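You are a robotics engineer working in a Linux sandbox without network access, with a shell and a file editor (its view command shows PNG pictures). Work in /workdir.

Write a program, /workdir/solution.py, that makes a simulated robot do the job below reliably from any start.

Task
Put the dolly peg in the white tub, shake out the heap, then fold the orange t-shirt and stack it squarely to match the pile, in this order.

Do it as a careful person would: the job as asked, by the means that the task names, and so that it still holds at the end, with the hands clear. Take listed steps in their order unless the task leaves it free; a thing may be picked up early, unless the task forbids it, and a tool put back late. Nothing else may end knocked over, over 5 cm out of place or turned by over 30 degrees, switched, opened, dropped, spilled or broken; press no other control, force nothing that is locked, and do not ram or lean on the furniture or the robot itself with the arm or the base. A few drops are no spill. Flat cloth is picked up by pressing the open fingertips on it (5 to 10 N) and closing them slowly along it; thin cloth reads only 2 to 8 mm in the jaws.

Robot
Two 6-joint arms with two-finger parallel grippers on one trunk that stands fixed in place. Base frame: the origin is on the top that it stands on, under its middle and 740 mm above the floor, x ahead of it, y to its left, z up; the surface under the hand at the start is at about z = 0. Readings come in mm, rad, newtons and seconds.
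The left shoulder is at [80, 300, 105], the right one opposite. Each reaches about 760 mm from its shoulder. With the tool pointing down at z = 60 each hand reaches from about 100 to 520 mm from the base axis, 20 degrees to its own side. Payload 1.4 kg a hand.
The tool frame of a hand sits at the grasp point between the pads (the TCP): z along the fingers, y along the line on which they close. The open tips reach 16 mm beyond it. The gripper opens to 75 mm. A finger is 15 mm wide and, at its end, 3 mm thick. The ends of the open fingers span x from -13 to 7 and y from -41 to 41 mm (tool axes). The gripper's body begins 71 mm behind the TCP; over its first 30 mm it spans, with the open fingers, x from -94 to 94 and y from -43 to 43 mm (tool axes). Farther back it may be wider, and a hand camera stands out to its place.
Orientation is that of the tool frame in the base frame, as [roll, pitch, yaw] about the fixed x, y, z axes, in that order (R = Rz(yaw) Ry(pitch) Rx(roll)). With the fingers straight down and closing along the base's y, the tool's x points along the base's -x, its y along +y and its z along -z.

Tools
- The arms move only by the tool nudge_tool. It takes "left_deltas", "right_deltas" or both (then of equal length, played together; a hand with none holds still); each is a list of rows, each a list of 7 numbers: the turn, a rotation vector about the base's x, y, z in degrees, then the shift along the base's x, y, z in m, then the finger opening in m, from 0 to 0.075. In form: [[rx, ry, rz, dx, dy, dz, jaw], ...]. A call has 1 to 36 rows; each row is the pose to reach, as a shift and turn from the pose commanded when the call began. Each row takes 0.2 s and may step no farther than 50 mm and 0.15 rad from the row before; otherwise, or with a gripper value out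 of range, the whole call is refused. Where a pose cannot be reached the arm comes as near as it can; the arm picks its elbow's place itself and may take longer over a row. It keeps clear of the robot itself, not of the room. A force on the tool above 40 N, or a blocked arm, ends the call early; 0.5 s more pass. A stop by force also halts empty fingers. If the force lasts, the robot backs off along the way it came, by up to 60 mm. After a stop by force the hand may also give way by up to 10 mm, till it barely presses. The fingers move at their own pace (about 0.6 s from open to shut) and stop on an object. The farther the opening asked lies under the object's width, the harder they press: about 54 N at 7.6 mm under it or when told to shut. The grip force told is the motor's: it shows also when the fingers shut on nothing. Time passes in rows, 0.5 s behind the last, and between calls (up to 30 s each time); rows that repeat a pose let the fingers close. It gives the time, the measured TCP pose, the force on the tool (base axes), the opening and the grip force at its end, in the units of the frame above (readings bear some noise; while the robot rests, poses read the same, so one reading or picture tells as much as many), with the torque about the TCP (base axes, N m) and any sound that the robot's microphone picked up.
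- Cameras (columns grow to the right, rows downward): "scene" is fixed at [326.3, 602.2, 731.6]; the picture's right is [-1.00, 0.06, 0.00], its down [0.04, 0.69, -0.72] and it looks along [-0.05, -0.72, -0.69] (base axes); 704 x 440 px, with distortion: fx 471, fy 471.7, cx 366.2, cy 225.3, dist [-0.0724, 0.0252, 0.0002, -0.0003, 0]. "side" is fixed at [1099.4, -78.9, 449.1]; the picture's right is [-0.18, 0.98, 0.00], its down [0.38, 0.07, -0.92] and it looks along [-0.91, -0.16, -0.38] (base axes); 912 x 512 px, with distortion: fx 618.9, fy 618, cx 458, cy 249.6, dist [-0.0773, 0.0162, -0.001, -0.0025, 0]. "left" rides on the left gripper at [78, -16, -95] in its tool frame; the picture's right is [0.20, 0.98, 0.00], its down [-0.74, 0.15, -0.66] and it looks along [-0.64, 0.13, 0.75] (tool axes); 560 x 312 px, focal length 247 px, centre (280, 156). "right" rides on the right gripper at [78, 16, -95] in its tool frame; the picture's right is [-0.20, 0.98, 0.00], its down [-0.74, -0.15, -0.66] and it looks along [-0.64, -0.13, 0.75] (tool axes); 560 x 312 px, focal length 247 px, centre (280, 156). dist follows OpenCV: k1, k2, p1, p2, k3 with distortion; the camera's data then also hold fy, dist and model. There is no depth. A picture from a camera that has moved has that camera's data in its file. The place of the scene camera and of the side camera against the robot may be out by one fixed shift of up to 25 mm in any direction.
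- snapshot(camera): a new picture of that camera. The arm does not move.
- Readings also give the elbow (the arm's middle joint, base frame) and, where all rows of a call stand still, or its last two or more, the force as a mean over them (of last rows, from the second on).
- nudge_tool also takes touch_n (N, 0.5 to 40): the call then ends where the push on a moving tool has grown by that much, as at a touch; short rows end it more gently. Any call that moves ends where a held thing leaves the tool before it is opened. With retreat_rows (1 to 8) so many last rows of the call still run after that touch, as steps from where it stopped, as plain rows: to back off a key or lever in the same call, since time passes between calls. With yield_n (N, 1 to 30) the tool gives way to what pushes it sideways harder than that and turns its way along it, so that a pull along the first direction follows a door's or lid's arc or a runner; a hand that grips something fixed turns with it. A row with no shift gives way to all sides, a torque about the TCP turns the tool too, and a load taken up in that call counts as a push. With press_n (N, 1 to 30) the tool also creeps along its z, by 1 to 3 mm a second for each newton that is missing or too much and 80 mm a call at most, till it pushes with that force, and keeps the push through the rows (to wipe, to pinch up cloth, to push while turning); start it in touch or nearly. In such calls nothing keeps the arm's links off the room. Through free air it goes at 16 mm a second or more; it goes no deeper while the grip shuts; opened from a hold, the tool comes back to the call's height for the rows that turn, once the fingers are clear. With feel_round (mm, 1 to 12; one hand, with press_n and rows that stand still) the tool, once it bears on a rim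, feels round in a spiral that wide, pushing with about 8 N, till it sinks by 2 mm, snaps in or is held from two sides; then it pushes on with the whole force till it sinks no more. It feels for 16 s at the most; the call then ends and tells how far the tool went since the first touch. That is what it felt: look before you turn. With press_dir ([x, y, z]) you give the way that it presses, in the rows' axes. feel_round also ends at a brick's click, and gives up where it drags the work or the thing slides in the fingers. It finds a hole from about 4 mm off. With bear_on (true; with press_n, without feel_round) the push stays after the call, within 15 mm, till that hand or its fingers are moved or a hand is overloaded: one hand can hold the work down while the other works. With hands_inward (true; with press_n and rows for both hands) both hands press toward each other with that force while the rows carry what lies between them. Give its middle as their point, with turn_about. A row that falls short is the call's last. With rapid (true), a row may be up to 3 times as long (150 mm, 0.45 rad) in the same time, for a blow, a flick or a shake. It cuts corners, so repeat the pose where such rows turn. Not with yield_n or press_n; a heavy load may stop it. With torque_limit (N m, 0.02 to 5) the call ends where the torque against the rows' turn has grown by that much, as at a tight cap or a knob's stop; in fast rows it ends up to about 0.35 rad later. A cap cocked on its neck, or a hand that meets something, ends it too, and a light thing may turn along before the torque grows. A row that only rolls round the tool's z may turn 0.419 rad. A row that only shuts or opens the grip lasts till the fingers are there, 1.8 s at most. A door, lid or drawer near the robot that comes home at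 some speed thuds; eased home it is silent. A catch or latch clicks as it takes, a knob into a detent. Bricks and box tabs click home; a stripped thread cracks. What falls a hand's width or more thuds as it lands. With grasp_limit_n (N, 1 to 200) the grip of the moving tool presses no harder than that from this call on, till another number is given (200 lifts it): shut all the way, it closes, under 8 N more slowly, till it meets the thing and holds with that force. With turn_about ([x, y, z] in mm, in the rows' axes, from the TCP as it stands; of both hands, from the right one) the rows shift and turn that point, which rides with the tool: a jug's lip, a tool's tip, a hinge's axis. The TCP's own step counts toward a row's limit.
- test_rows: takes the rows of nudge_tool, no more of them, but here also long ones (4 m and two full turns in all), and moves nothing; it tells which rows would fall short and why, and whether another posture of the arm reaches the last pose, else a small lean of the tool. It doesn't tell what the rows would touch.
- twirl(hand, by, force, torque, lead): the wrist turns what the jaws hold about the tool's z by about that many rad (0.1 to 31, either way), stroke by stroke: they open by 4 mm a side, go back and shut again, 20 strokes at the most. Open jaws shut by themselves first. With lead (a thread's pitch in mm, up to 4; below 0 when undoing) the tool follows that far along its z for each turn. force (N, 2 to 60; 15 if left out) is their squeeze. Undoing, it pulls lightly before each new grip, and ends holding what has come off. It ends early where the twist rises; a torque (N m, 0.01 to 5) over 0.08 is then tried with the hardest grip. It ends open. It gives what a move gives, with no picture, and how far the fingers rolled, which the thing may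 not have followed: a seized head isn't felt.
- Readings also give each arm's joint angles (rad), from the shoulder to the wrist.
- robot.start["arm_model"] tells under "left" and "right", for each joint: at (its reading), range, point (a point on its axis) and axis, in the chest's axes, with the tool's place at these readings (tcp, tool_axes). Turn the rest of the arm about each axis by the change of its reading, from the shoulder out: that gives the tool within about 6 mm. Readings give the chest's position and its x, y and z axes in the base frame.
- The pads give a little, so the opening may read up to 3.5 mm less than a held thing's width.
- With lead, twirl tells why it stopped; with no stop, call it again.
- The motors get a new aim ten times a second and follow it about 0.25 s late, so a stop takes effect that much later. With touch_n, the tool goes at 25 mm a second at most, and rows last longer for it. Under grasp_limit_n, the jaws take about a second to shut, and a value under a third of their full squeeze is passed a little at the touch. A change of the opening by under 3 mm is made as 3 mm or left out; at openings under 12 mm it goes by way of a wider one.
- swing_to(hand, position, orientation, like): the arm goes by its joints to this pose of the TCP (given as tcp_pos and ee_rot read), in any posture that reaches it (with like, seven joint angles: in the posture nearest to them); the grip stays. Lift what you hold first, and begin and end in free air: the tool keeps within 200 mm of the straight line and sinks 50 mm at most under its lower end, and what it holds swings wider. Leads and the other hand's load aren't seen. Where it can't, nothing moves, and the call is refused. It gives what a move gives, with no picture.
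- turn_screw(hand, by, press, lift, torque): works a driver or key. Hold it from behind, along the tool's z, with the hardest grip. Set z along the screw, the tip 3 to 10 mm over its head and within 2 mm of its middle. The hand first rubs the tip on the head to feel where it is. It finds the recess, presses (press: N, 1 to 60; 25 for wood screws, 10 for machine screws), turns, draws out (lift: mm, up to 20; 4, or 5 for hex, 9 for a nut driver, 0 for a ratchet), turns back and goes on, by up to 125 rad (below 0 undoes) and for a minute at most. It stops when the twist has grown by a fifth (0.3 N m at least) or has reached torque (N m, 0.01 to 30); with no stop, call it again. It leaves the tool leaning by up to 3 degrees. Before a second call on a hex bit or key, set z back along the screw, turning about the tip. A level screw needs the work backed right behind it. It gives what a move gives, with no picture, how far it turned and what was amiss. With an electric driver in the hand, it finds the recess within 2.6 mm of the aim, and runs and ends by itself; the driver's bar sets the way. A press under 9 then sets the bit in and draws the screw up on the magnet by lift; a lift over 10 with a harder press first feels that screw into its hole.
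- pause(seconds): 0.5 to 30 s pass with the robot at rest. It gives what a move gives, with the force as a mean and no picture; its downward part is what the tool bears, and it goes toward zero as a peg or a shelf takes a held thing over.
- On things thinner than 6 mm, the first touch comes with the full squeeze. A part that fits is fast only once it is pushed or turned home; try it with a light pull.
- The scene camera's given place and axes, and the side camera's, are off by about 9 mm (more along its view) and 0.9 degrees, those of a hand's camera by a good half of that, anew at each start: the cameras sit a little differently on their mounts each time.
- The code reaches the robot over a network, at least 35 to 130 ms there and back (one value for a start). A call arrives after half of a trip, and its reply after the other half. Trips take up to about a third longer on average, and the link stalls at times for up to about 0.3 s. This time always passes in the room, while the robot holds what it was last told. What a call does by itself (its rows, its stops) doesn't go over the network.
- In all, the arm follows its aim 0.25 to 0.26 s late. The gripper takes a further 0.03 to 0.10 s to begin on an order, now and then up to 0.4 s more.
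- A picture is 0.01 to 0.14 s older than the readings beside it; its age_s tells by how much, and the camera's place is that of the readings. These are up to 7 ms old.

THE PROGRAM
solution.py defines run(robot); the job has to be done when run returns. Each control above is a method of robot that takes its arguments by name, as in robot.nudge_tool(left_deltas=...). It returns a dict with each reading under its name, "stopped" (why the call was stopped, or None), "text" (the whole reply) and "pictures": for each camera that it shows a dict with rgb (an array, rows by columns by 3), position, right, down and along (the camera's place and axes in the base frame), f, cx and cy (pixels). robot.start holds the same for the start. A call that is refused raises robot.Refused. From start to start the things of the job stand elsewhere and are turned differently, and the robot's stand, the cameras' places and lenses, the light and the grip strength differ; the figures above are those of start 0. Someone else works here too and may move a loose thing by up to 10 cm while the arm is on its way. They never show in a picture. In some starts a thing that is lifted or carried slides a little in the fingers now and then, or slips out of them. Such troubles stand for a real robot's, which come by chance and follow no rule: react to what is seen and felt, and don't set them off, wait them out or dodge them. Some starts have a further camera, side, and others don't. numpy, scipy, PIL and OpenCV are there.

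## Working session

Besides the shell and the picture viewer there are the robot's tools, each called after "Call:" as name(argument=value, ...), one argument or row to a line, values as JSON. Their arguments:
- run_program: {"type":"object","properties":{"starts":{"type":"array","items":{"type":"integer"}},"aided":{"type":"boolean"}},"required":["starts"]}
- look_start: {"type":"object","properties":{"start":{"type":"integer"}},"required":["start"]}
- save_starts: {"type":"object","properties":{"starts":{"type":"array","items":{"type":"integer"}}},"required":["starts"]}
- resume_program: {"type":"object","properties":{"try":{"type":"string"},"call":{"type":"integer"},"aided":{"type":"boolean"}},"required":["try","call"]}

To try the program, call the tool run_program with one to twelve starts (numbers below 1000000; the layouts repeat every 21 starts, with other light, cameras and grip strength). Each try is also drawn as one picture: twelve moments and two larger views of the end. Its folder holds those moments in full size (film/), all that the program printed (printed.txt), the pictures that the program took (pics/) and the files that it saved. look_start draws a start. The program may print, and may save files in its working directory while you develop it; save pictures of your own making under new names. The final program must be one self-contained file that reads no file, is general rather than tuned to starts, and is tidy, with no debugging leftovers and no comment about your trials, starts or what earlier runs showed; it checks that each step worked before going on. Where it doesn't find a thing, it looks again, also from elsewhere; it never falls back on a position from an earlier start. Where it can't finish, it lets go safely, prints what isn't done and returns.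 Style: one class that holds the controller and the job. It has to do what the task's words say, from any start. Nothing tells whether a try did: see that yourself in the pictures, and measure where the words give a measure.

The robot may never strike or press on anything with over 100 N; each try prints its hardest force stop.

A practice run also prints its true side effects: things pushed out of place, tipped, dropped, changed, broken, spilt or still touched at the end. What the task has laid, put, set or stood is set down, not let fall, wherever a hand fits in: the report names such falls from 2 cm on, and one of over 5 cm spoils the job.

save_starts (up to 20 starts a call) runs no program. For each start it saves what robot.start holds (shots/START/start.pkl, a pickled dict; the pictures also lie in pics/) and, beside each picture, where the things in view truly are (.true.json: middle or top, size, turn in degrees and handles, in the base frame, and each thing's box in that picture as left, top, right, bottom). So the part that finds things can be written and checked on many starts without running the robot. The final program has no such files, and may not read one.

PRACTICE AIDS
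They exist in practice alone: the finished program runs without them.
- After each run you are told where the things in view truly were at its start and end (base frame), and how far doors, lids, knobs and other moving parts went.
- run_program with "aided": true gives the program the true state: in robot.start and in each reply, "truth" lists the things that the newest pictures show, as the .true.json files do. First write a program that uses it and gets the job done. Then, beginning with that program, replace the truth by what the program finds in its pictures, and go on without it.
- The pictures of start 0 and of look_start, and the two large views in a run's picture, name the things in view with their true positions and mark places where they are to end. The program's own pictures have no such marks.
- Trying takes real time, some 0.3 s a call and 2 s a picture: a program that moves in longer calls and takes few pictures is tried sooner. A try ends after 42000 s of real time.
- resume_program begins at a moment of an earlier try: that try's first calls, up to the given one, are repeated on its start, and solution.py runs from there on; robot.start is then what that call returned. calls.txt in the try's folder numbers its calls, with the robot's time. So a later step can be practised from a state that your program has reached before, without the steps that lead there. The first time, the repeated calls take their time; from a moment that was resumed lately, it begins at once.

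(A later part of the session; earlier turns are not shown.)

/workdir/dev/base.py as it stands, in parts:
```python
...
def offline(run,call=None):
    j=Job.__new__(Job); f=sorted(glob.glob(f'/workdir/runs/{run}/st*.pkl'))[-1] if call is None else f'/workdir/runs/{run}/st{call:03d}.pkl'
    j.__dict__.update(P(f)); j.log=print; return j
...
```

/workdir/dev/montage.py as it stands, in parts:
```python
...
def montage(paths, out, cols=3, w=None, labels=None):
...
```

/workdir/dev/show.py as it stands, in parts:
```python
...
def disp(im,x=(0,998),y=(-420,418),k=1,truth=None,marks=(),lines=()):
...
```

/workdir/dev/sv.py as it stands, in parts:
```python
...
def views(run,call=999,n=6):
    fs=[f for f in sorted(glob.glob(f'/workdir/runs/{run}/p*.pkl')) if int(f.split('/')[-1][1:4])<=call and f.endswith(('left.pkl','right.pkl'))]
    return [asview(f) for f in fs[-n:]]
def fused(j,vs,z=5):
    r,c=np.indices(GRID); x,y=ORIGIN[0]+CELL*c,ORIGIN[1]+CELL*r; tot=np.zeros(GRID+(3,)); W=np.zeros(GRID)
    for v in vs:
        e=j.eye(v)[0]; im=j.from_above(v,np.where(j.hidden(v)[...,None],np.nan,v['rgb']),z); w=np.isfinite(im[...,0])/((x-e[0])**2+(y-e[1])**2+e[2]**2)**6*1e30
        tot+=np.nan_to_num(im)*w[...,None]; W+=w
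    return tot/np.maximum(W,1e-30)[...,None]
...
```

Call:
run_program(
  starts=[0,1,2,4,5,7,9,11,13,17],
  aided=true,
)

```text
start 0: the program ran to its end; ended at 420 s after 322 calls; force stops 0; side effects: none; picture: runs/033_start0/film.png
truly, at the start (base frame, mm): dolly peg middle [442.0, -236.0, 9.0], turned -20.0 degrees; dolly tub top [552.0, -265.0, 4.0], turned -1.0 degrees; orange t-shirt middle [254.0, -203.0, 32.0], its own corners (two of the hem, then the upper outer ends) [[250.0, -124.0, 1.0], [259.0, -196.0, 1.0], [156.0, -252.0, 1.0], [331.0, -148.0, 1.0]], the middle of its top edge [232.0, -287.0, 5.0], 21% lying open; white tub middle [552.0, -265.0, 23.0], turned -1.0 degrees; folded blue t-shirt middle [807.0, -180.0, 31.0], turned -5.0 degrees; folded white t-shirt middle [819.0, -182.0, 10.0], turned -7.0 degrees
truly, at the end (base frame, mm): dolly peg middle [554.0, -264.0, 13.0], turned 179.0 degrees; dolly tub top [552.0, -265.0, 4.0], turned -1.0 degrees; orange t-shirt middle [330.0, 128.0, 8.0], its own corners (two of the hem, then the upper outer ends) [[257.0, 15.0, 5.0], [198.0, 204.0, 25.0], [412.0, 259.0, 1.0], [439.0, 48.0, 18.0]], the middle of its top edge [515.0, 134.0, 2.0], 61% lying open
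275 the cloth is not in the fingers
296 the cloth is not in the fingers
317 the cloth is not in the fingers
320 Mishap('the shirt keeps escaping the fingers')

start 1: the program ran to its end; ended at 587 s after 454 calls; force stops 0; side effects: tee pile was pushed out of place; picture: runs/033_start1/film.png
truly, at the start (base frame, mm): dolly peg middle [451.0, -272.0, 9.0], turned 3.0 degrees; dolly tub top [538.0, -276.0, 4.0], turned 2.0 degrees; orange t-shirt middle [236.0, -197.0, 32.0], its own corners (two of the hem, then the upper outer ends) [[240.0, -276.0, 1.0], [231.0, -204.0, 1.0], [334.0, -148.0, 1.0], [159.0, -252.0, 1.0]], the middle of its top edge [258.0, -113.0, 5.0], 21% lying open; white tub middle [538.0, -276.0, 23.0], turned 2.0 degrees; brass thumb nut middle [500.0, 336.0, -185.0], turned -180.0 degrees; brass thumb nut middle [554.0, 336.0, -185.0], turned -180.0 degrees; fretwork board middle [527.0, 228.0, -190.0], turned 180.0 degrees; brass thumb nut middle [608.0, 336.0, -185.0], turned -180.0 degrees; folded blue t-shirt middle [761.0, -186.0, 31.0], turned 28.0 degrees; folded white t-shirt middle [773.0, -184.0, 10.0], turned 25.0 degrees
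truly, at the end (base frame, mm): dolly peg middle [540.0, -273.0, 13.0], turned 0.0 degrees; dolly tub top [538.0, -276.0, 4.0], turned 2.0 degrees; orange t-shirt middle [654.0, -49.0, 54.0], its own corners (two of the hem, then the upper outer ends) [[642.0, -110.0, 45.0], [674.0, -24.0, 43.0], [610.0, -39.0, 42.0], [606.0, -18.0, 57.0]], the middle of its top edge [502.0, 0.0, 43.0], 26% lying open; folded white t-shirt middle [559.0, 8.0, 10.0], turned 75.0 degrees; white tub middle [538.0, -276.0, 23.0], turned 2.0 degrees; folded blue t-shirt middle [597.0, -10.0, 31.0], turned 63.0 degrees
337 a move was cut short
357 a move was cut short
452 RuntimeError('the pile was not found')

start 2: the program ran to its end; ended at 844 s after 576 calls; force stops 0; side effects: tee pile was pushed out of place; picture: runs/033_start2/film.png
truly, at the start (base frame, mm): dolly peg middle [447.0, -257.0, 9.0], turned -1.0 degrees; dolly tub top [536.0, -271.0, 4.0], turned 1.0 degrees; orange t-shirt middle [254.0, -203.0, 32.0], its own corners (two of the hem, then the upper outer ends) [[250.0, -124.0, 1.0], [259.0, -196.0, 1.0], [156.0, -252.0, 1.0], [331.0, -148.0, 1.0]], the middle of its top edge [232.0, -287.0, 5.0], 21% lying open; white tub middle [536.0, -271.0, 23.0], turned 1.0 degrees; folded blue t-shirt middle [763.0, -242.0, 31.0], turned 20.0 degrees; folded white t-shirt middle [769.0, -239.0, 10.0], turned 17.0 degrees
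truly, at the end (base frame, mm): dolly peg middle [537.0, -268.0, 13.0], turned 0.0 degrees; dolly tub top [536.0, -271.0, 4.0], turned 1.0 degrees; orange t-shirt middle [575.0, -2.0, 59.0], its own corners (two of the hem, then the upper outer ends) [[531.0, -98.0, 21.0], [573.0, 53.0, 43.0], [476.0, 28.0, 48.0], [561.0, -71.0, 75.0]], the middle of its top edge [417.0, 3.0, 44.0], 27% lying open; folded blue t-shirt middle [511.0, 9.0, 31.0], turned 79.0 degrees; folded white t-shirt middle [518.0, 22.0, 10.0], turned 76.0 degrees; white tub middle [536.0, -271.0, 23.0], turned 1.0 degrees
574 RuntimeError('the pile was not found')

start 4: the program ran to its end; ended at 593 s after 469 calls; force stops 0; side effects: tee pile was pushed out of place; picture: runs/033_start4/film.png
truly, at the start (base frame, mm): dolly peg middle [447.0, -279.0, 9.0], turned 13.0 degrees; dolly tub top [542.0, -308.0, 4.0], turned 4.0 degrees; orange t-shirt middle [236.0, -197.0, 32.0], its own corners (two of the hem, then the upper outer ends) [[240.0, -276.0, 1.0], [231.0, -204.0, 1.0], [334.0, -148.0, 1.0], [159.0, -252.0, 1.0]], the middle of its top edge [258.0, -113.0, 5.0], 21% lying open; white tub middle [542.0, -308.0, 23.0], turned 4.0 degrees; folded blue t-shirt middle [777.0, -206.0, 31.0], turned 20.0 degrees; folded white t-shirt middle [783.0, -204.0, 10.0], turned 18.0 degrees; slab glass board middle [97.0, 228.0, -196.0], turned 180.0 degrees
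truly, at the end (base frame, mm): dolly peg middle [544.0, -305.0, 13.0], turned 4.0 degrees; dolly tub top [542.0, -308.0, 4.0], turned 4.0 degrees; orange t-shirt middle [583.0, 17.0, 51.0], its own corners (two of the hem, then the upper outer ends) [[565.0, 12.0, 45.0], [682.0, 52.0, 40.0], [575.0, 71.0, 48.0], [538.0, 30.0, 43.0]], the middle of its top edge [440.0, 62.0, 43.0], 30% lying open; folded blue t-shirt middle [507.0, 12.0, 31.0], turned 79.0 degrees; folded white t-shirt middle [512.0, 24.0, 10.0], turned 76.0 degrees; white tub middle [542.0, -308.0, 23.0], turned 4.0 degrees
275 a move was cut short
294 a move was cut short
467 RuntimeError('the pile was not found')

start 5: the program ran to its end; ended at 907 s after 675 calls; force stops 0; side effects: tee pile was pushed out of place; picture: runs/033_start5/film.png
truly, at the start (base frame, mm): dolly peg middle [454.0, -317.0, 9.0], turned 17.0 degrees; dolly tub top [552.0, -258.0, 4.0], turned -1.0 degrees; orange t-shirt middle [254.0, -203.0, 32.0], its own corners (two of the hem, then the upper outer ends) [[250.0, -124.0, 1.0], [259.0, -196.0, 1.0], [156.0, -252.0, 1.0], [331.0, -148.0, 1.0]], the middle of its top edge [232.0, -287.0, 5.0], 21% lying open; white tub middle [552.0, -258.0, 23.0], turned -1.0 degrees; folded blue t-shirt middle [797.0, -202.0, 31.0], turned -3.0 degrees; folded white t-shirt middle [808.0, -204.0, 10.0], turned -6.0 degrees
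truly, at the end (base frame, mm): dolly peg middle [553.0, -260.0, 13.0], turned -1.0 degrees; dolly tub top [552.0, -258.0, 4.0], turned -1.0 degrees; orange t-shirt middle [590.0, 7.0, 47.0], its own corners (two of the hem, then the upper outer ends) [[644.0, -159.0, 2.0], [650.0, 23.0, 43.0], [625.0, -4.0, 43.0], [382.0, -9.0, 2.0]], the middle of its top edge [518.0, 109.0, 4.0], 41% lying open; folded blue t-shirt middle [556.0, -27.0, 31.0], turned 78.0 degrees; white tub middle [552.0, -258.0, 23.0], turned -1.0 degrees
158 a move was cut short
268 the cloth is not in the fingers
289 the cloth is not in the fingers
338 a move was cut short
343 a move was cut short
673 RuntimeError('the pile was not found')

start 7: the program ran to its end; ended at 602 s after 402 calls; force stops 0; side effects: tee pile was pushed out of place; star tee is still touched; picture: runs/033_start7/film.png
truly, at the start (base frame, mm): dolly peg middle [435.0, -298.0, 9.0], turned -18.0 degrees; dolly tub top [536.0, -287.0, 4.0], turned 0.0 degrees; orange t-shirt middle [254.0, -203.0, 32.0], its own corners (two of the hem, then the upper outer ends) [[250.0, -124.0, 1.0], [259.0, -196.0, 1.0], [156.0, -252.0, 1.0], [331.0, -148.0, 1.0]], the middle of its top edge [232.0, -287.0, 5.0], 21% lying open; white tub middle [536.0, -287.0, 23.0], turned 0.0 degrees; folded blue t-shirt middle [745.0, -189.0, 31.0], turned 17.0 degrees; folded white t-shirt middle [749.0, -187.0, 10.0], turned 14.0 degrees
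truly, at the end (base frame, mm): dolly peg middle [541.0, -292.0, 13.0], turned 179.0 degrees; dolly tub top [536.0, -287.0, 4.0], turned 0.0 degrees; orange t-shirt middle [345.0, 32.0, 164.0], its own corners (two of the hem, then the upper outer ends) [[374.0, -19.0, 98.0], [397.0, 103.0, 107.0], [361.0, 73.0, 48.0], [330.0, 42.0, 159.0]], the middle of its top edge [322.0, -24.0, 37.0], 12% lying open; folded blue t-shirt middle [507.0, 9.0, 31.0], turned 81.0 degrees; folded white t-shirt middle [512.0, 22.0, 10.0], turned 78.0 degrees; white tub middle [536.0, -287.0, 23.0], turned 0.0 degrees
262 a move was cut short
400 Mishap('a move was cut short')

start 9: the program ran to its end; ended at 723 s after 556 calls; force stops 1, the hardest at 50 N; side effects: tee pile was pushed out of place; picture: runs/033_start9/film.png
truly, at the start (base frame, mm): dolly peg middle [439.0, -282.0, 9.0], turned 26.0 degrees; dolly tub top [551.0, -314.0, 4.0], turned -8.0 degrees; orange t-shirt middle [236.0, -197.0, 32.0], its own corners (two of the hem, then the upper outer ends) [[240.0, -276.0, 1.0], [231.0, -204.0, 1.0], [334.0, -148.0, 1.0], [159.0, -252.0, 1.0]], the middle of its top edge [258.0, -113.0, 5.0], 21% lying open; white tub middle [551.0, -314.0, 23.0], turned -8.0 degrees; fretwork board middle [527.0, 228.0, -190.0], turned 180.0 degrees; folded blue t-shirt middle [774.0, -156.0, 31.0], turned -19.0 degrees; folded white t-shirt middle [779.0, -161.0, 10.0], turned -22.0 degrees
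truly, at the end (base frame, mm): dolly peg middle [559.0, -315.0, 13.0], turned -9.0 degrees; dolly tub top [551.0, -314.0, 4.0], turned -8.0 degrees; orange t-shirt middle [564.0, -15.0, 54.0], its own corners (two of the hem, then the upper outer ends) [[589.0, -110.0, 10.0], [623.0, 34.0, 43.0], [486.0, 26.0, 49.0], [515.0, 22.0, 58.0]], the middle of its top edge [392.0, -26.0, 33.0], 32% lying open; folded blue t-shirt middle [534.0, -4.0, 31.0], turned 83.0 degrees; folded white t-shirt middle [537.0, 14.0, 10.0], turned 80.0 degrees; white tub middle [551.0, -314.0, 23.0], turned -8.0 degrees
204 the cloth is not in the fingers
260 a move was cut short
554 RuntimeError('the pile was not found')

start 11: the program ran to its end; ended at 590 s after 425 calls; force stops 0; side effects: tee pile was pushed out of place; tee pile was pushed out of place; picture: runs/033_start11/film.png
truly, at the start (base frame, mm): dolly peg middle [450.0, -237.0, 9.0], turned 7.0 degrees; dolly tub top [557.0, -298.0, 4.0], turned 8.0 degrees; orange t-shirt middle [236.0, -197.0, 32.0], its own corners (two of the hem, then the upper outer ends) [[240.0, -276.0, 1.0], [231.0, -204.0, 1.0], [334.0, -148.0, 1.0], [159.0, -252.0, 1.0]], the middle of its top edge [258.0, -113.0, 5.0], 21% lying open; white tub middle [557.0, -298.0, 23.0], turned 8.0 degrees; folded blue t-shirt middle [777.0, -220.0, 31.0], turned 28.0 degrees; folded white t-shirt middle [788.0, -218.0, 10.0], turned 25.0 degrees
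truly, at the end (base frame, mm): dolly peg middle [561.0, -301.0, 13.0], turned 8.0 degrees; dolly tub top [557.0, -298.0, 4.0], turned 8.0 degrees; orange t-shirt middle [808.0, -238.0, 35.0], its own corners (two of the hem, then the upper outer ends) [[734.0, -236.0, 27.0], [861.0, -172.0, 23.0], [751.0, -210.0, 22.0], [799.0, -144.0, 32.0]], the middle of its top edge [714.0, -136.0, 22.0], 29% lying open; folded white t-shirt middle [575.0, 3.0, 10.0], turned 64.0 degrees; white tub middle [557.0, -298.0, 23.0], turned 8.0 degrees; folded blue t-shirt middle [788.0, -195.0, 10.0], turned 35.0 degrees

start 13: the program ran to its end; ended at 460 s after 342 calls; force stops 0; side effects: none; picture: runs/033_start13/film.png
truly, at the start (base frame, mm): dolly peg middle [452.0, -244.0, 9.0], turned 11.0 degrees; dolly tub top [550.0, -255.0, 4.0], turned 4.0 degrees; orange t-shirt middle [254.0, -203.0, 32.0], its own corners (two of the hem, then the upper outer ends) [[250.0, -124.0, 1.0], [259.0, -196.0, 1.0], [156.0, -252.0, 1.0], [331.0, -148.0, 1.0]], the middle of its top edge [232.0, -287.0, 5.0], 21% lying open; white tub middle [550.0, -255.0, 23.0], turned 4.0 degrees; folded blue t-shirt middle [734.0, -267.0, 31.0], turned 7.0 degrees; folded white t-shirt middle [738.0, -265.0, 10.0], turned 4.0 degrees
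truly, at the end (base frame, mm): dolly peg middle [555.0, -255.0, 13.0], turned 3.0 degrees; dolly tub top [550.0, -255.0, 4.0], turned 4.0 degrees; orange t-shirt middle [352.0, 73.0, 11.0], its own corners (two of the hem, then the upper outer ends) [[200.0, -23.0, 20.0], [165.0, 122.0, 28.0], [461.0, 55.0, 18.0], [434.0, 115.0, 14.0]], the middle of its top edge [544.0, 79.0, 2.0], 42% lying open
199 the cloth is not in the fingers
300 a move was cut short
319 a move was cut short
338 a move was cut short
340 Mishap('the shirt keeps escaping the fingers')

start 17: the program ran to its end; ended at 616 s after 466 calls; force stops 0; side effects: tee pile was pushed out of place; picture: runs/033_start17/film.png
truly, at the start (base frame, mm): dolly peg middle [458.0, -271.0, 9.0], turned 7.0 degrees; dolly tub top [545.0, -275.0, 4.0], turned 1.0 degrees; orange t-shirt middle [236.0, -197.0, 32.0], its own corners (two of the hem, then the upper outer ends) [[240.0, -276.0, 1.0], [231.0, -204.0, 1.0], [334.0, -148.0, 1.0], [159.0, -252.0, 1.0]], the middle of its top edge [258.0, -113.0, 5.0], 21% lying open; white tub middle [545.0, -275.0, 23.0], turned 1.0 degrees; brass thumb nut middle [446.0, 336.0, -185.0], turned -180.0 degrees; brass thumb nut middle [500.0, 336.0, -185.0], turned -180.0 degrees; round pocket frame middle [312.0, 218.0, -180.0], turned -180.0 degrees; brass thumb nut middle [554.0, 336.0, -185.0], turned -180.0 degrees; fretwork board middle [527.0, 228.0, -190.0], turned 180.0 degrees; folded blue t-shirt middle [748.0, -221.0, 31.0], turned 20.0 degrees; green glass wedge middle [167.0, 312.0, -183.0], turned 96.0 degrees; folded white t-shirt middle [753.0, -218.0, 10.0], turned 17.0 degrees; red glass wedge middle [97.0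, 312.0, -183.0], turned -76.0 degrees; slab glass board middle [97.0, 228.0, -196.0], turned 180.0 degrees
truly, at the end (base frame, mm): dolly peg middle [548.0, -280.0, 13.0], turned -1.0 degrees; dolly tub top [545.0, -275.0, 4.0], turned 1.0 degrees; orange t-shirt middle [610.0, 18.0, 41.0], its own corners (two of the hem, then the upper outer ends) [[600.0, -99.0, 47.0], [570.0, 60.0, 43.0], [582.0, 24.0, 50.0], [536.0, 29.0, 44.0]], the middle of its top edge [474.0, 59.0, 43.0], 34% lying open; folded blue t-shirt middle [518.0, 12.0, 31.0], turned 84.0 degrees; folded white t-shirt middle [523.0, 26.0, 10.0], turned 81.0 degrees; white tub middle [545.0, -275.0, 23.0], turned 1.0 degrees
169 the cloth is not in the fingers
214 the cloth is not in the fingers
235 the cloth is not in the fingers
265 a move was cut short
270 a move was cut short
463 RuntimeError('the pile was not found')
```

```bash
cd /workdir; for k in 0 1 2 4 5 7 9 11 13 17; do echo "== $k: $(awk '/^LOOK/{printf "%s%s ",substr($3,1,2),$2} /^MISHAP/{printf "! "} /^LAY/{printf "LAY "} /^\[[0-9]+\] (spread|shake_out|turn_over<fold_side|turn_over<fold_hem|draw_near|lay_on)/{split($2,a,"<"); w=(a[1]=="turn_over")?a[2]:a[1]; if(w!=last||substr($1,2)-ln>3)printf "%s ",w; last=w; ln=substr($1,2)+0}' runs/033_start$k/log.txt) $(grep -oE ' t=[0-9]+/[0-9]+' runs/033_start$k/log.txt | tail -1)"; done; grep -h -B2 -E '^MISHAP a move' runs/033_*/log.txt | grep -v -E '^--|MISHAP' | cut -c1-230
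```

```text
== 0: fl83 shake_out fl132 spread fl158 spread fl184 spread fl210 spread fl236 at245 fold_side at267 ! at288 ! at309 !   t=420/2594
== 1: fl75 shake_out fl123 spread fl149 at158 fold_side at180 fold_side at208 fold_hem at229 draw_near st250 at331 ! at351 ! at371 LAY lay_on st396   t=587/3412
== 2: fl75 shake_out fl123 spread fl149 spread fl175 spread fl201 spread fl227 spread fl253 shake_out fl284 spread fl310 spread fl336 at345 fold_side at370 fold_side at394 fold_hem at415 draw_near st436 at521 LAY lay_on st546   t=844/5817
== 4: fl75 shake_out fl123 spread fl149 spread fl179 at188 fold_side at216 fold_side at242 fold_hem at263 draw_near ! at290 ! at308 draw_near st329 at414 LAY lay_on st439   t=593/3599
== 5: fl75 shake_out fl125 spread fl150 ! fl172 spread fl199 spread fl225 spread fl251 at260 ! at281 ! at302 fold_side at324 fold_side ! ! at356 fold_hem at377 draw_near st398 at616 LAY lay_on st644   t=906/4319
== 7: fl88 shake_out fl136 spread fl163 spread fl189 spread fl215 at224 fold_side at246 fold_side ! at275 fold_hem at296 draw_near st317 at386 LAY lay_on   t=602/3626
== 9: fl83 shake_out fl126 shake_out fl161 spread fl187 at196 ! at217 fold_side at241 fold_side ! at274 fold_hem at295 draw_near st316 at501 LAY lay_on st526   t=723/3466
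== 11: fl76 shake_out fl124 spread fl150 at159 fold_side at183 fold_side at207 fold_hem at228 draw_near st249 at318 LAY lay_on st343   t=589/3444
== 13: fl88 shake_out fl138 spread fl164 spread fl191 ! fl212 spread fl237 at246 fold_side at268 fold_side at292 ! at314 ! at333 !   t=460/2711
== 17: fl75 shake_out fl123 spread fl150 at159 ! at184 fold_side at206 ! at227 ! at248 fold_side ! ! at282 fold_hem at304 draw_near st325 at410 LAY lay_on st435   t=615/3441
[337] touch_down<pinch t=450/2527  |l (134,65,53) e(-1,0,33) F(-2,-1,3) w=46.2 |r (142,-31,31) e(2,4,11) F(-1,0,5) w=45.5
     > left hand out of reach, approached as far as the arm can: row 1 (row 1: the arm would meet the robot's body; short by 21.0 mm and 0.0 rad)
[357] touch_down<pinch t=470/2618  |l (141,60,51) e(-1,-2,31) F(-2,-1,2) w=45.5 |r (149,-28,30) e(2,3,10) F(-1,0,3) w=46.2
     > left hand out of reach, approached as far as the arm can: row 1 (row 1: the arm would meet the robot's body; short by 20.0 mm and 0.017 rad)
[300] touch_down<pinch t=417/2612  |l (160,91,51) e(1,-2,41) F(0,-2,2) w=31.6 |r (172,8,28) e(5,11,18) F(-1,-1,6) w=31.9
     > left hand out of reach, approached as far as the arm can: row 1 (row 1: the arm would meet the robot's body; short by 14.0 mm and 0.035 rad)
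[319] pinch<take_corners t=437/2664  |l (167,88,64) e(0,-1,24) F(1,0,1) w=31.6 |r (181,9,46) e(4,0,5) F(0,-1,2) w=31.9
     > left hand out of reach, approached as far as the arm can: row 1 (row 1: the arm would meet the robot's body; short by 13.0 mm and 0.035 rad)
[338] pinch<take_corners t=457/2704  |l (171,83,74) e(1,-1,21) F(2,0,2) w=52.9 |r (182,14,54) e(1,2,5) F(0,-1,2) w=53.9
     > left hand out of reach, approached as far as the arm can: row 1 (row 1: the arm would meet the robot's body; short by 13.0 mm and 0.035 rad)
     > stops so far: 1
     > stopped in row 1 (left hand): the arm was blocked (hand on the other arm); the commanded pose is now the measured one
     > right hand out of reach, approached as far as the arm can: row 2 (row 2: the arm would meet the other arm; short by 15.0 mm and 0.175 rad)
     > stops so far: 1
[275] release<draw_near t=358/2492  |l (134,60,31) e(5,0,-34) F(2,-1,-2) w=40.1 |r (132,-35,63) e(3,4,-2) F(1,0,-1) w=39.8
     > left hand out of reach, approached as far as the arm can: row 1 (row 1: the arm would meet the robot's body; short by 27.0 mm and 0.0 rad)
[294] pinch<take_corners t=377/2573  |l (135,60,67) e(-1,-1,16) F(-1,0,2) w=60.9 |r (136,-26,55) e(0,0,4) F(-2,1,2) w=60.9
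     > left hand out of reach, approached as far as the arm can: row 1 (row 1: the arm would meet the robot's body; short by 15.0 mm and 0.052 rad)
[158] press<pinch t=212/1424 stopped in row 1 (left hand): the held thing left the tool; the commanded pose is now the measured one |l (190,174,24) e(0,0,0) F(1,0,3) w=7.2 |r (199,-108,25) e(0,0,0) F(-1,0,3) w=7.6
     > stopped in row 1 (left hand): the held thing left the tool; the commanded pose is now the measured one
     > stops so far: 1
     > stopped in row 3 (left hand): the arm was blocked (arm near the other arm); the commanded pose is now the measured one
     > right hand out of reach, approached as far as the arm can: row 2 (row 2: the arm would meet the other arm; short by 12.0 mm and 0.14 rad)
     > stops so far: 1
     > stops so far: 1
     > stopped in row 11 (left hand): the arm was blocked (hand on the other arm); the commanded pose is now the measured one
     > stops so far: 1, the hardest at 50 N
     > stopped in row 7 (left hand): the force on the tool passed its limit at 50 N (the readings are from after the stop) (hand on the other arm); the commanded pose is now the measured one
```

```bash
cd /workdir; cat > dev/st.sh <<'E'
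#!/bin/bash
# st.sh run stage starts...: montage of the surveys of a stage (flatten/attempt/stack)
r=$1; s=$2; shift 2; a=""
for k in "$@"; do for n in $(awk -v s="$s" '/^LOOK/ && $3 ~ s {print $2}' /workdir/runs/${r}_start$k/log.txt | sed -n "${P:-p}"); do a="$a ${r}_start$k:$n"; done; done
python3 /workdir/dev/sv.py $a
E
chmod +x dev/st.sh; P='2,$p' S=0.56 X='(80,660)' Y='(-290,400)' dev/st.sh 033 flatten 0 2 5 7 13; grep -h MEASURE runs/033_start{0,2}/log.txt | cut -c1-60
```

```text
MEASURE (160,71) [1.   0.06] (314,383,122014)
MEASURE (154,81) [1. 0.] (330,390,125880)
MEASURE (154,81) [1. 0.] (330,390,125880)
MEASURE (167,82) [1.   0.09] (300,383,121778)
MEASURE (162,66) [1.   0.05] (317,378,123174)
MEASURE (156,64) [1.   0.08] (318,378,122388)
MEASURE (155,61) [ 1.   -0.02] (310,380,120184)
MEASURE (158,34) [ 1.   -0.02] (312,388,118566)
MEASURE (158,34) [ 1.   -0.02] (312,388,118566)
```

View /workdir/view/a.png

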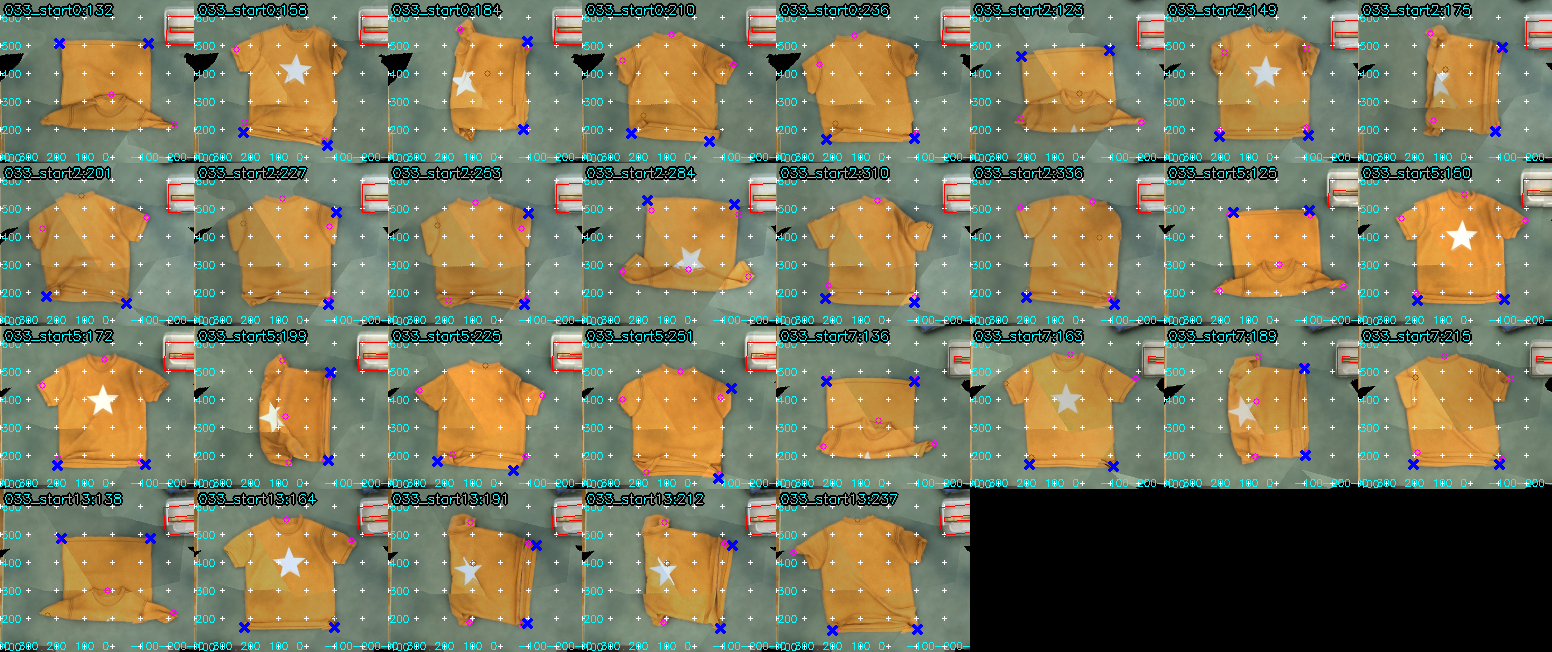

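```bash
cd /workdir; S=0.62 X='(70,640)' Y='(-190,340)' python3 dev/sv.py 033_start1:{158,180,208,229,250} 033_start2:{345,370,394,415,436} 033_start4:{188,216,242,263,329} 033_start5:{302,324,356,377,398} 033_start7:{224,246,275,296,317} 033_start9:{217,241,274,295,316} 033_start11:{159,183,207,228,249} 033_start17:{184,248,282,304,325} 033_start0:{245,267,309} 033_start13:{246,268,292}
```

```text
(no output)
```

View /workdir/view/a.png

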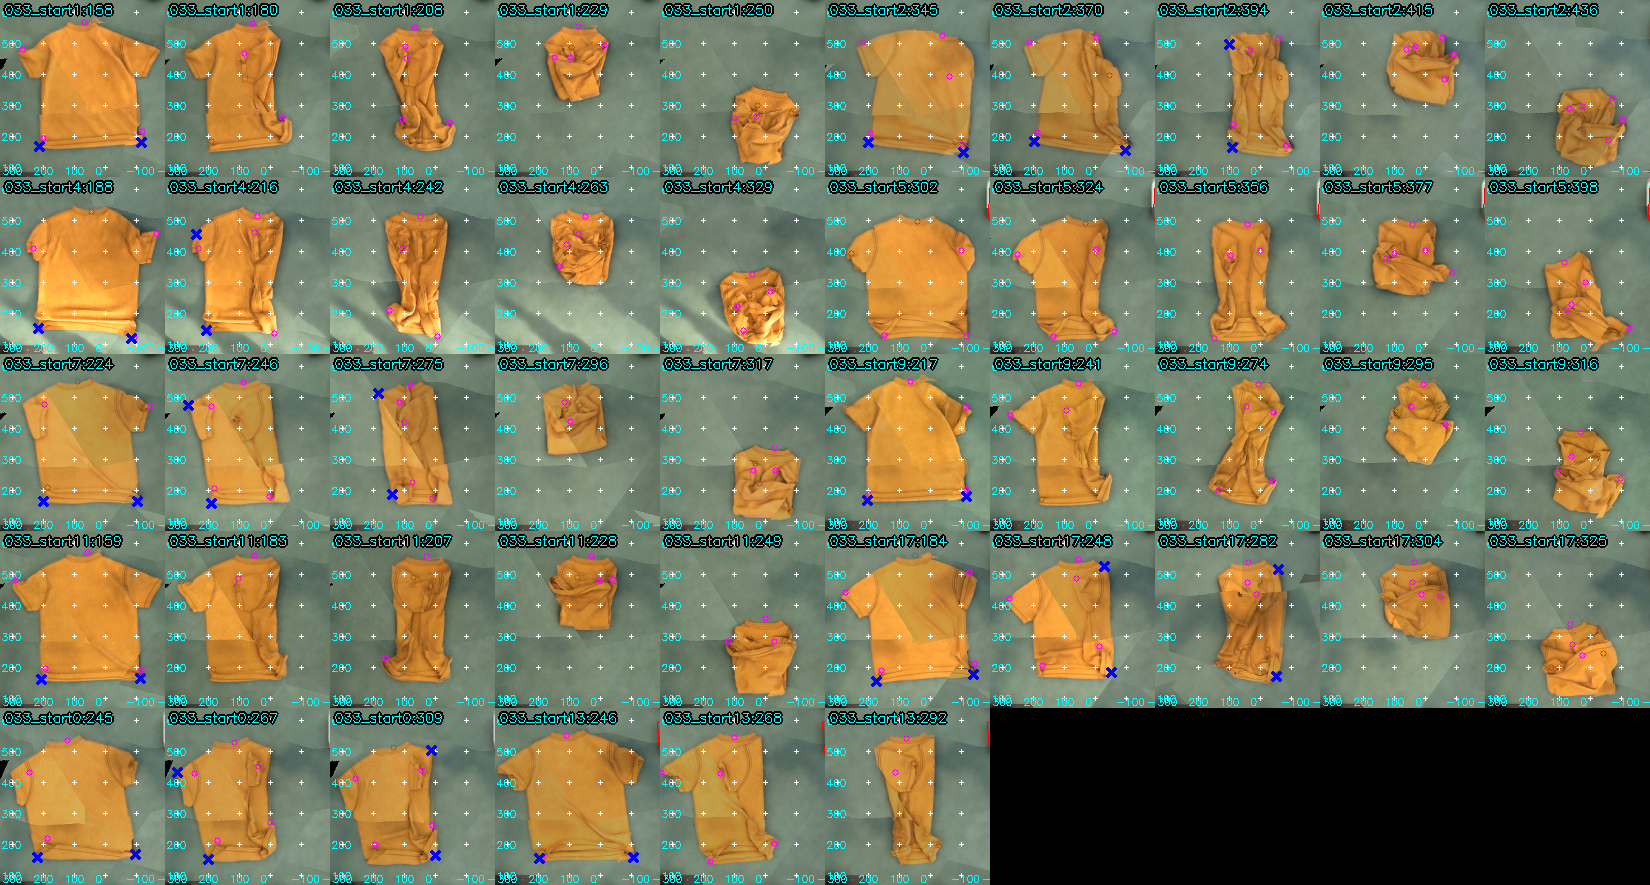

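```bash
cd /workdir; S=1.55 X='(100,600)' Y='(-180,330)' python3 dev/sv.py 033_start1:{158,180,208,229} 033_start11:{159,183,207,228}; for k in 1 11; do awk '/^\[/{n=substr($1,2)+0} n>158 && n<229' runs/033_start$k/log.txt | grep -v -E 'survey|LOOK|touch_down|press<' | cut -c1-150; done
```

```text
[159] pinch<fold_side t=203/1144  |r (467,-152,69) e(1,-1,-2) F(0,0,0) w=75.0 |l (258,-86,67) e(-2,-1,-2) F(0,0,1) w=75.0
    refind right (482,-172) (-3,-2)
    refind left (262,-110) (0,5)
[162] pinch<fold_side t=204/1146  |r (464,-154,54) e(2,0,3) F(0,0,2) w=29.5 |l (258,-77,48) e(-2,4,-1) F(-3,4,-1) w=29.9
[165] pinch<fold_side t=209/1191  |r (461,-155,19) e(-1,-1,12) F(0,1,10) w=2.0 |l (265,-91,13) e(6,-10,16) F(0,1,9) w=2.4
[166] pinch<fold_side t=210/1205  |r (460,-156,50) e(-3,-3,9) F(-2,-1,-2) w=2.0 |l (260,-77,36) e(0,4,-3) F(-1,1,-2) w=2.4
[167] turn_over<fold_side t=214/1248  |r (442,74,33) e(1,0,4) F(-6,-5,-1) w=1.8 |l (249,11,28) e(0,-3,1) F(-1,-2,2) w=2.4
[169] release<fold_side t=216/1266  |l (250,11,26) e(1,-3,0) F(-1,-2,2) w=25.1 |r (448,80,37) e(6,7,7) F(-6,-5,-2) w=24.6
[170] release<fold_side t=218/1282  |l (248,49,96) e(1,-1,4) F(-1,0,-2) w=25.1 |r (443,113,99) e(4,4,5) F(0,-2,-1) w=24.6
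[181] pinch<fold_side t=230/1304  |l (453,258,67) e(-2,3,-4) F(-1,0,0) w=75.0 |r (235,181,67) e(-3,1,-1) F(0,1,2) w=75.0
    refind left (470,278) (0,-4)
    refind right (236,206) (1,3)
[184] pinch<fold_side t=232/1306  |l (455,254,49) e(-1,3,-2) F(-2,1,0) w=29.5 |r (237,185,50) e(-2,2,2) F(0,1,2) w=29.7
[187] pinch<fold_side t=236/1352 stopped in row 4 (left hand): the held thing left the tool; the commanded pose is now the measured one |l (456,249,14
     > stopped in row 4 (left hand): the held thing left the tool; the commanded pose is now the measured one
[189] pinch<fold_side t=244/1452 stopped in row 3 (left hand): the held thing left the tool; the commanded pose is now the measured one |l (456,249,15
     > stopped in row 3 (left hand): the held thing left the tool; the commanded pose is now the measured one
[191] pinch<fold_side t=248/1492  |l (457,250,13) e(0,1,10) F(4,0,11) w=2.4 |r (256,224,24) e(7,13,30) F(-1,-2,7) w=2.4
[192] pinch<fold_side t=249/1507  |l (454,251,33) e(-2,-1,-8) F(-1,-1,-2) w=2.4 |r (240,187,32) e(1,4,-6) F(0,0,-3) w=2.4
[193] turn_over<fold_side t=252/1550  |l (462,85,30) e(-2,-4,1) F(0,0,1) w=2.4 |r (244,91,29) e(1,5,4) F(-2,0,3) w=2.4
[195] release<fold_side t=259/1617  |l (464,85,30) e(-1,-4,1) F(0,0,2) w=24.9 |r (245,90,28) e(1,4,3) F(0,0,3) w=24.6
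[196] release<fold_side t=260/1633  |l (467,52,86) e(0,-2,-7) F(6,-4,1) w=24.9 |r (248,49,88) e(2,-2,-2) F(1,1,-1) w=24.6
[198] swing_to time_s: 262.2 left_tcp_pos: [464.8, 57.7, 183.6] left_ee_rot: [3.023, 0.518, 3.114] left_contact_force: [-4.0, 4.0, -3.2] left_wrist_to
[199] swing_to time_s: 262.9 left_tcp_pos: [463.9, 58.0, 183.7] left_ee_rot: [3.021, 0.517, 3.112] left_contact_force: [-5.3, 3.9, -3.8] left_wrist_to
[209] pinch<take_corners t=274/1649  |l (199,97,64) e(1,1,-4) F(1,1,2) w=75.0 |r (197,-41,65) e(-1,-2,-3) F(0,0,1) w=74.8
    refind left (176,104) (-2,5)
    refind right (176,-48) (5,6)
[212] pinch<take_corners t=276/1657  |l (199,99,47) e(2,-1,-1) F(0,0,2) w=31.9 |r (204,-35,47) e(1,-1,-1) F(0,0,2) w=31.9
[215] pinch<take_corners t=281/1706  |l (210,87,15) e(14,-13,10) F(2,1,7) w=3.3 |r (208,-22,23) e(5,12,14) F(0,1,3) w=2.4
[216] pinch<take_corners t=282/1716  |l (202,95,41) e(6,-5,3) F(0,0,-1) w=3.3 |r (206,-31,38) e(3,3,0) F(1,0,-2) w=2.4
[217] turn_over<fold_hem t=286/1763  |l (433,132,27) e(0,-2,0) F(-4,1,0) w=3.3 |r (458,5,33) e(0,2,7) F(-6,-2,1) w=2.4
[218] release<fold_hem t=292/1848  |l (438,131,28) e(4,-3,1) F(-4,1,0) w=24.4 |r (464,7,36) e(5,4,9) F(-6,-2,0) w=24.4
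[219] release<fold_hem t=294/1861  |l (469,137,94) e(0,-1,2) F(-7,-1,-2) w=24.6 |r (496,8,102) e(3,1,10) F(-8,-2,-1) w=24.4
[160] pinch<fold_side t=202/1200  |r (464,-161,75) e(-2,-2,4) F(-7,-2,-1) w=75.0 |l (247,-88,65) e(-4,-1,-4) F(0,-1,2) w=75.0
    refind right (482,-180) (-1,-2)
    refind left (252,-112) (1,0)
[163] pinch<fold_side t=203/1202  |r (466,-163,41) e(1,-1,-10) F(8,2,1) w=30.4 |l (251,-88,49) e(0,-1,0) F(1,0,2) w=30.8
[166] pinch<fold_side t=214/1306  |r (464,-162,18) e(-1,-1,12) F(1,1,8) w=2.4 |l (258,-100,22) e(7,-13,17) F(0,0,7) w=2.0
[167] pinch<fold_side t=215/1317  |r (465,-163,53) e(0,-1,12) F(-4,0,0) w=2.4 |l (253,-88,36) e(1,-1,-3) F(2,-1,-2) w=2.0
[168] turn_over<fold_side t=220/1366  |r (449,80,40) e(4,5,11) F(-1,1,2) w=2.4 |l (242,18,29) e(0,-2,3) F(0,-3,1) w=2.0
[170] fold_side<attempt t=220/1379  |r (447,93,33) e(2,-1,5) F(-4,-6,-1) w=2.4
[172] release<fold_side t=227/1443  |l (244,17,30) e(2,-3,4) F(0,-2,1) w=24.6 |r (448,100,27) e(3,6,-2) F(4,4,4) w=24.6
[173] release<fold_side t=229/1458  |l (243,49,100) e(3,-6,10) F(-1,-1,0) w=24.8 |r (445,134,96) e(3,5,3) F(1,2,1) w=24.6
[184] pinch<fold_side t=242/1477  |l (450,277,68) e(1,0,-3) F(1,0,3) w=75.0 |r (228,181,65) e(-4,2,-4) F(0,1,1) w=75.0
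    refind left (464,300) (3,-2)
    refind right (230,204) (1,1)
[187] pinch<fold_side t=243/1479  |l (452,276,49) e(1,0,-2) F(3,0,1) w=30.4 |r (227,178,50) e(-5,-2,1) F(-3,-5,-1) w=30.0
[190] pinch<fold_side t=254/1586  |l (453,273,18) e(1,-3,11) F(2,-1,10) w=3.0 |r (238,194,25) e(5,14,21) F(1,1,8) w=1.8
[191] pinch<fold_side t=254/1597  |l (448,274,33) e(-4,-2,-8) F(-1,1,-2) w=3.0 |r (234,182,30) e(2,2,-8) F(0,1,-2) w=1.8
[192] turn_over<fold_side t=258/1642  |l (456,60,28) e(-4,4,-1) F(5,-4,3) w=3.0 |r (235,96,28) e(1,7,3) F(1,1,2) w=1.8
[194] fold_side<attempt t=259/1661  |l (459,39,28) e(-2,12,-1) F(5,-2,3) w=3.0
[196] release<fold_side t=262/1700  |l (460,26,26) e(0,0,-3) F(6,-3,3) w=25.0 |r (240,96,29) e(6,8,4) F(1,1,2) w=24.6
[197] release<fold_side t=264/1713  |l (460,-8,84) e(-3,1,-10) F(1,0,-2) w=25.0 |r (236,58,93) e(0,5,3) F(-1,1,-2) w=24.8
[208] pinch<take_corners t=276/1730  |l (204,142,70) e(1,-2,1) F(1,-1,2) w=75.0 |r (188,-29,65) e(1,0,-4) F(1,1,1) w=74.6
    refind left (182,156) (2,0)
    refind right (164,-38) (-1,15)
[211] pinch<take_corners t=278/1737  |l (207,144,48) e(2,0,-1) F(0,0,2) w=32.0 |r (186,-14,49) e(1,1,0) F(0,1,2) w=32.0
[214] pinch<take_corners t=287/1852  |l (209,142,20) e(4,-2,9) F(1,0,1) w=2.8 |r (186,-5,26) e(1,11,13) F(0,0,2) w=4.4
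[215] pinch<take_corners t=288/1861  |l (209,142,42) e(4,-2,3) F(-1,0,-2) w=2.8 |r (184,-10,39) e(-2,5,0) F(0,0,-2) w=4.2
[216] turn_over<fold_hem t=293/1916  |l (448,132,31) e(0,-2,3) F(-4,0,0) w=2.8 |r (452,-22,34) e(-2,4,6) F(-6,-1,1) w=4.2
[217] release<fold_hem t=300/2006  |l (454,132,32) e(5,-2,4) F(-3,0,1) w=24.4 |r (458,-20,35) e(4,6,8) F(-4,-2,0) w=24.8
[218] release<fold_hem t=301/2021  |l (481,133,96) e(-2,0,3) F(-5,0,-2) w=24.4 |r (487,-26,98) e(-2,1,6) F(-8,-2,-2) w=24.8
```

View /workdir/view/a.png

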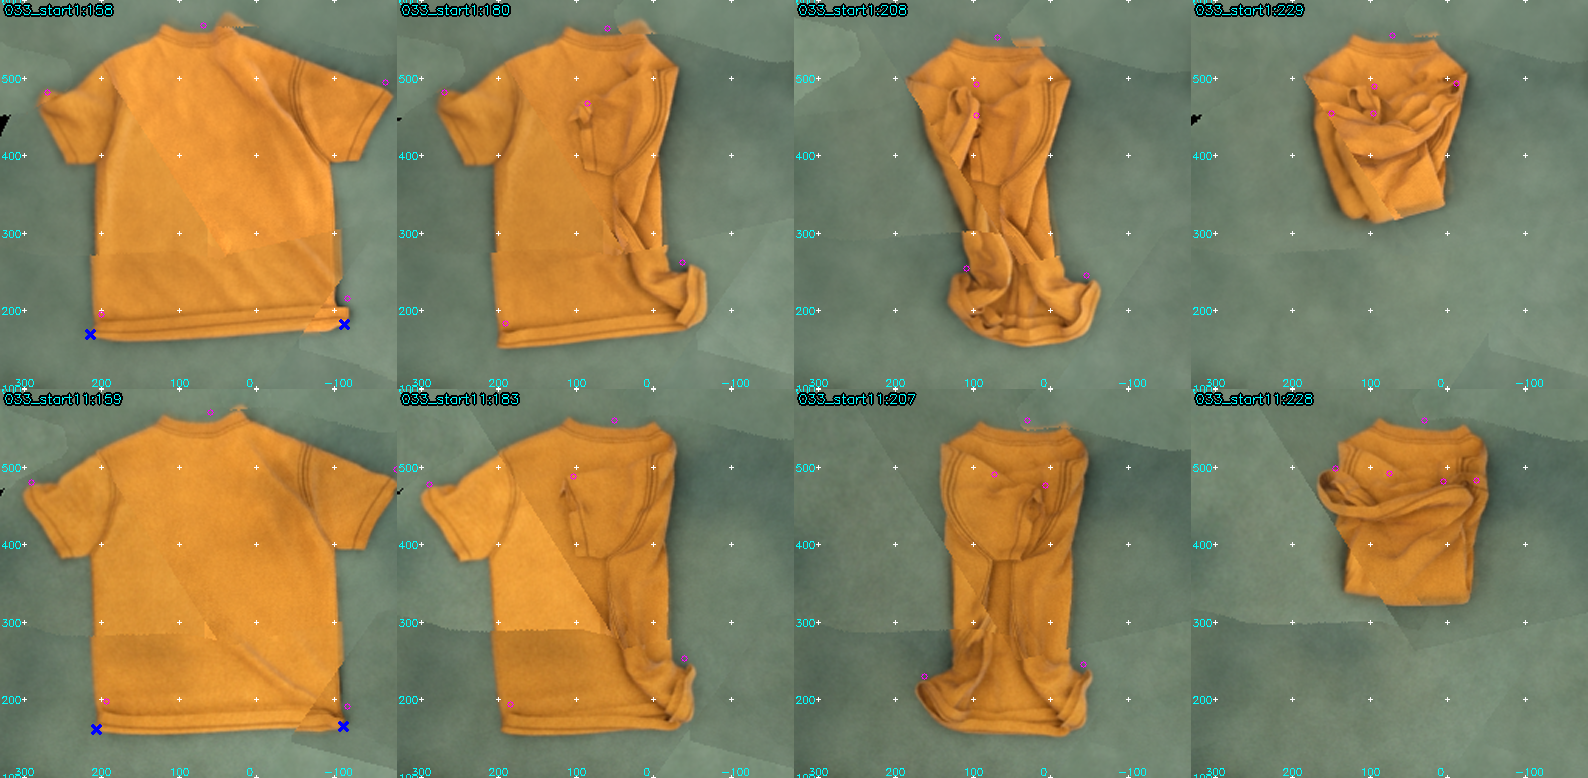

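```bash
cd /workdir; python3 - <<'E'
import sys; sys.path.insert(0,'/workdir/dev')
from sv import *
import re
ims=[];labs=[]
for k in (11,2,9,1):
    R=f'033_start{k}'; L=open(f'runs/{R}/log.txt').read(); j=offline(R)
    n=int(re.findall(r'LOOK (\d+) stack',L)[1]); vs=views(R,n)
    ims.append(disp(fused(j,vs,50),(330,720),(-180,200),1.7)); labs.append(R)
    f=[f for f in sorted(glob.glob(f'runs/{R}/p*_side.png')) if int(f.split('/')[-1][1:4])<n]
    if f: ims.append(cv2.resize(cv2.imread(f[-1])[290:490,440:680],None,fx=1.6,fy=1.6)); labs.append('side')
montage(ims,'view/a.png',4,None,labs)
E
for k in 11; do sed -n '/^LAY/,$p' runs/033_start$k/log.txt | grep -E '^(LAY|TRUE|STROKE|\[[0-9]+\] (lay_on|settle<lay|release<lay|touch_down<stroke))' | cut -c1-175; done; for k in 1 2 4 5 7 9 17; do echo "== $k"; sed '/^LAY/,$d' runs/033_start$k/log.txt | grep -E '^TRUE' | sed 's/orange.*//; s/TRUE//' | tr '\n' '|' | sed 's/blue//g;s/white/w/g' | cut -c1-520; echo; done
```

```text
LAY (508,15) 167 99
[328] lay_on<lay_on t=462/2892  |l (608,47,82) e(-3,-5,9) F(-8,2,-2) w=6.6 |r (588,-57,84) e(0,10,10) F(-8,-1,-1) w=8.6
[329] settle<lay_on t=463/2912  |l (610,49,78) e(0,-3,6) F(-2,0,1) w=6.6 |r (591,-57,74) e(3,9,0) F(-4,1,3) w=8.6
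[330] release<lay_on t=464/2947  |l (612,55,77) e(1,3,4) F(-2,0,0) w=34.4 |r (593,-62,70) e(5,5,-4) F(-6,-2,-2) w=34.6
[331] release<lay_on t=466/2984  |l (639,62,124) e(1,1,-14) F(7,-2,0) w=34.4 |r (617,-84,137) e(8,3,-1) F(2,1,-2) w=34.6
TRUE laid blue (522,20) 76 white (527,30) 73 orange (623,-88,70) (659,69,54) (449,111,47) (391,-25,36) neck (412,27,43)
STROKE left pile (527,11) 169 (275,199) at (378,111) by (126,-15) heading -29
[350] touch_down<stroke t=486/3021  |l (366,114,14) e(-4,0,7) F(-10,6,17) w=0.0
TRUE  orange (646,-156,69) (731,-19,53) (544,90,47) (445,-21,36) neck (482,22,43)
STROKE left pile (583,-33) 151 (269,196) at (464,87) by (119,-43) heading -28
[378] touch_down<stroke t=522/3113  |l (460,81,27) e(2,-9,19) F(-4,3,8) w=0.0
TRUE  orange (650,-231,56) (779,-151,43) (660,34,53) (516,-27,60) neck (567,-3,59)
STROKE right pile (631,-93) 126 (267,200) at (479,-101) by (112,58) heading 26
[390] touch_down<stroke t=540/3226  |r (472,-105,16) e(0,-1,8) F(-4,-3,10) w=0.0
TRUE  white (567,4) 67 blue (714,-59) 16 orange (679,-210,56) (826,-174,41) (769,40,41) (613,25,50) neck (669,34,46)
STROKE left pile (701,-77) 107 (253,187) at (639,66) by (16,-99) heading -24
[402] touch_down<stroke t=560/3309  |l (634,60,35) e(1,-9,27) F(0,0,8) w=0.0
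TRUE  orange (727,-246,49) (867,-186,35) (764,17,43) (612,-59,42) neck (674,-26,43)
STROKE right pile (726,-109) 118 (257,190) at (659,33) by (48,-117) heading -5
[414] touch_down<stroke t=578/3390  |r (654,50,33) e(8,12,30) F(1,4,6) w=0.0
TRUE  white (575,3) 64 blue (788,-195) 35 orange (805,-352,41) (933,-269,35) (800,-86,29) (658,-189,17) neck (714,-136,22)
TRUE end white (575,3) 64 blue (788,-195) 35 orange (805,-352,41) (933,-269,35) (800,-86,29) (658,-189,17) neck (714,-136,22)
== 1
   (668,-87) 34 w (680,-85) 32 |   (595,-1) 43 w (606,1) 40 |   (544,77) 57 w (553,79) 54 |   (513,10) 85 w (517,23) 82 |

== 2
   (701,-136) 29 w (713,-135) 26 |   (615,-41) 40 w (628,-39) 37 |   (521,52) 53 w (534,54) 50 |   (547,-10) 79 w (554,4) 76 |   (511,9) 79 w (518,22) 76 |

== 4
   (679,-127) 28 w (691,-125) 25 |   (590,-37) 39 w (603,-35) 36 |   (514,56) 51 w (525,57) 48 |   (514,-6) 77 w (520,5) 74 |   (507,12) 79 w (512,24) 76 |

== 5
   (741,-110) -17 w (748,-115) -20 |   (645,-16) -26 w (648,-24) -29 |   (563,83) -12 w (577,78) -14 |   (575,-1) 27 w (589,3) 24 |   (551,54) 29 w (565,57) 26 |   (547,62) 28 w (561,65) 25 |   (533,86) 29 w (548,89) 26 |   (612,3) 51 w (622,7) 48 |   (553,-18) 78 w (558,-4) 75 |   (549,-11) 81 w (554,6) 78 |   (558,-27) 78 w (563,-13) 75 |   (557,-27) 78 w (563,-13) 75 |   (552,-15) 78 w (558,-1) 75 |   (556,-27) 78 w (562,-12) 75 |

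== 7
   (654,-83) 29 w (667,-81) 26 |   (570,13) 38 w (582,15) 35 |   (532,88) 47 w (543,89) 44 |   (523,18) 74 w (529,25) 71 |   (507,9) 81 w (512,22) 78 |

== 9
   (672,-70) -11 w (685,-74) -14 |   (603,12) -2 w (615,10) -5 |   (614,-66) 28 w (627,-63) 25 |   (562,28) 41 w (574,31) 39 |   (557,-32) 64 w (565,-28) 61 |   (534,17) 86 w (537,31) 83 |   (540,6) 85 w (542,22) 82 |   (535,18) 83 w (539,34) 79 |   (534,10) 83 w (538,28) 80 |   (536,11) 83 w (540,29) 80 |   (540,6) 84 w (544,24) 80 |   (536,2) 83 w (539,20) 80 |   (537,3) 83 w (540,21) 80 |   (534,-4) 83 w (537,14) 80 |

== 17
   (693,-114) 27 w (705,-113) 25 |   (614,-38) 38 w (626,-36) 36 |   (528,54) 54 w (538,56) 51 |   (526,-2) 80 w (531,11) 78 |   (518,12) 84 w (523,26) 81 |
```

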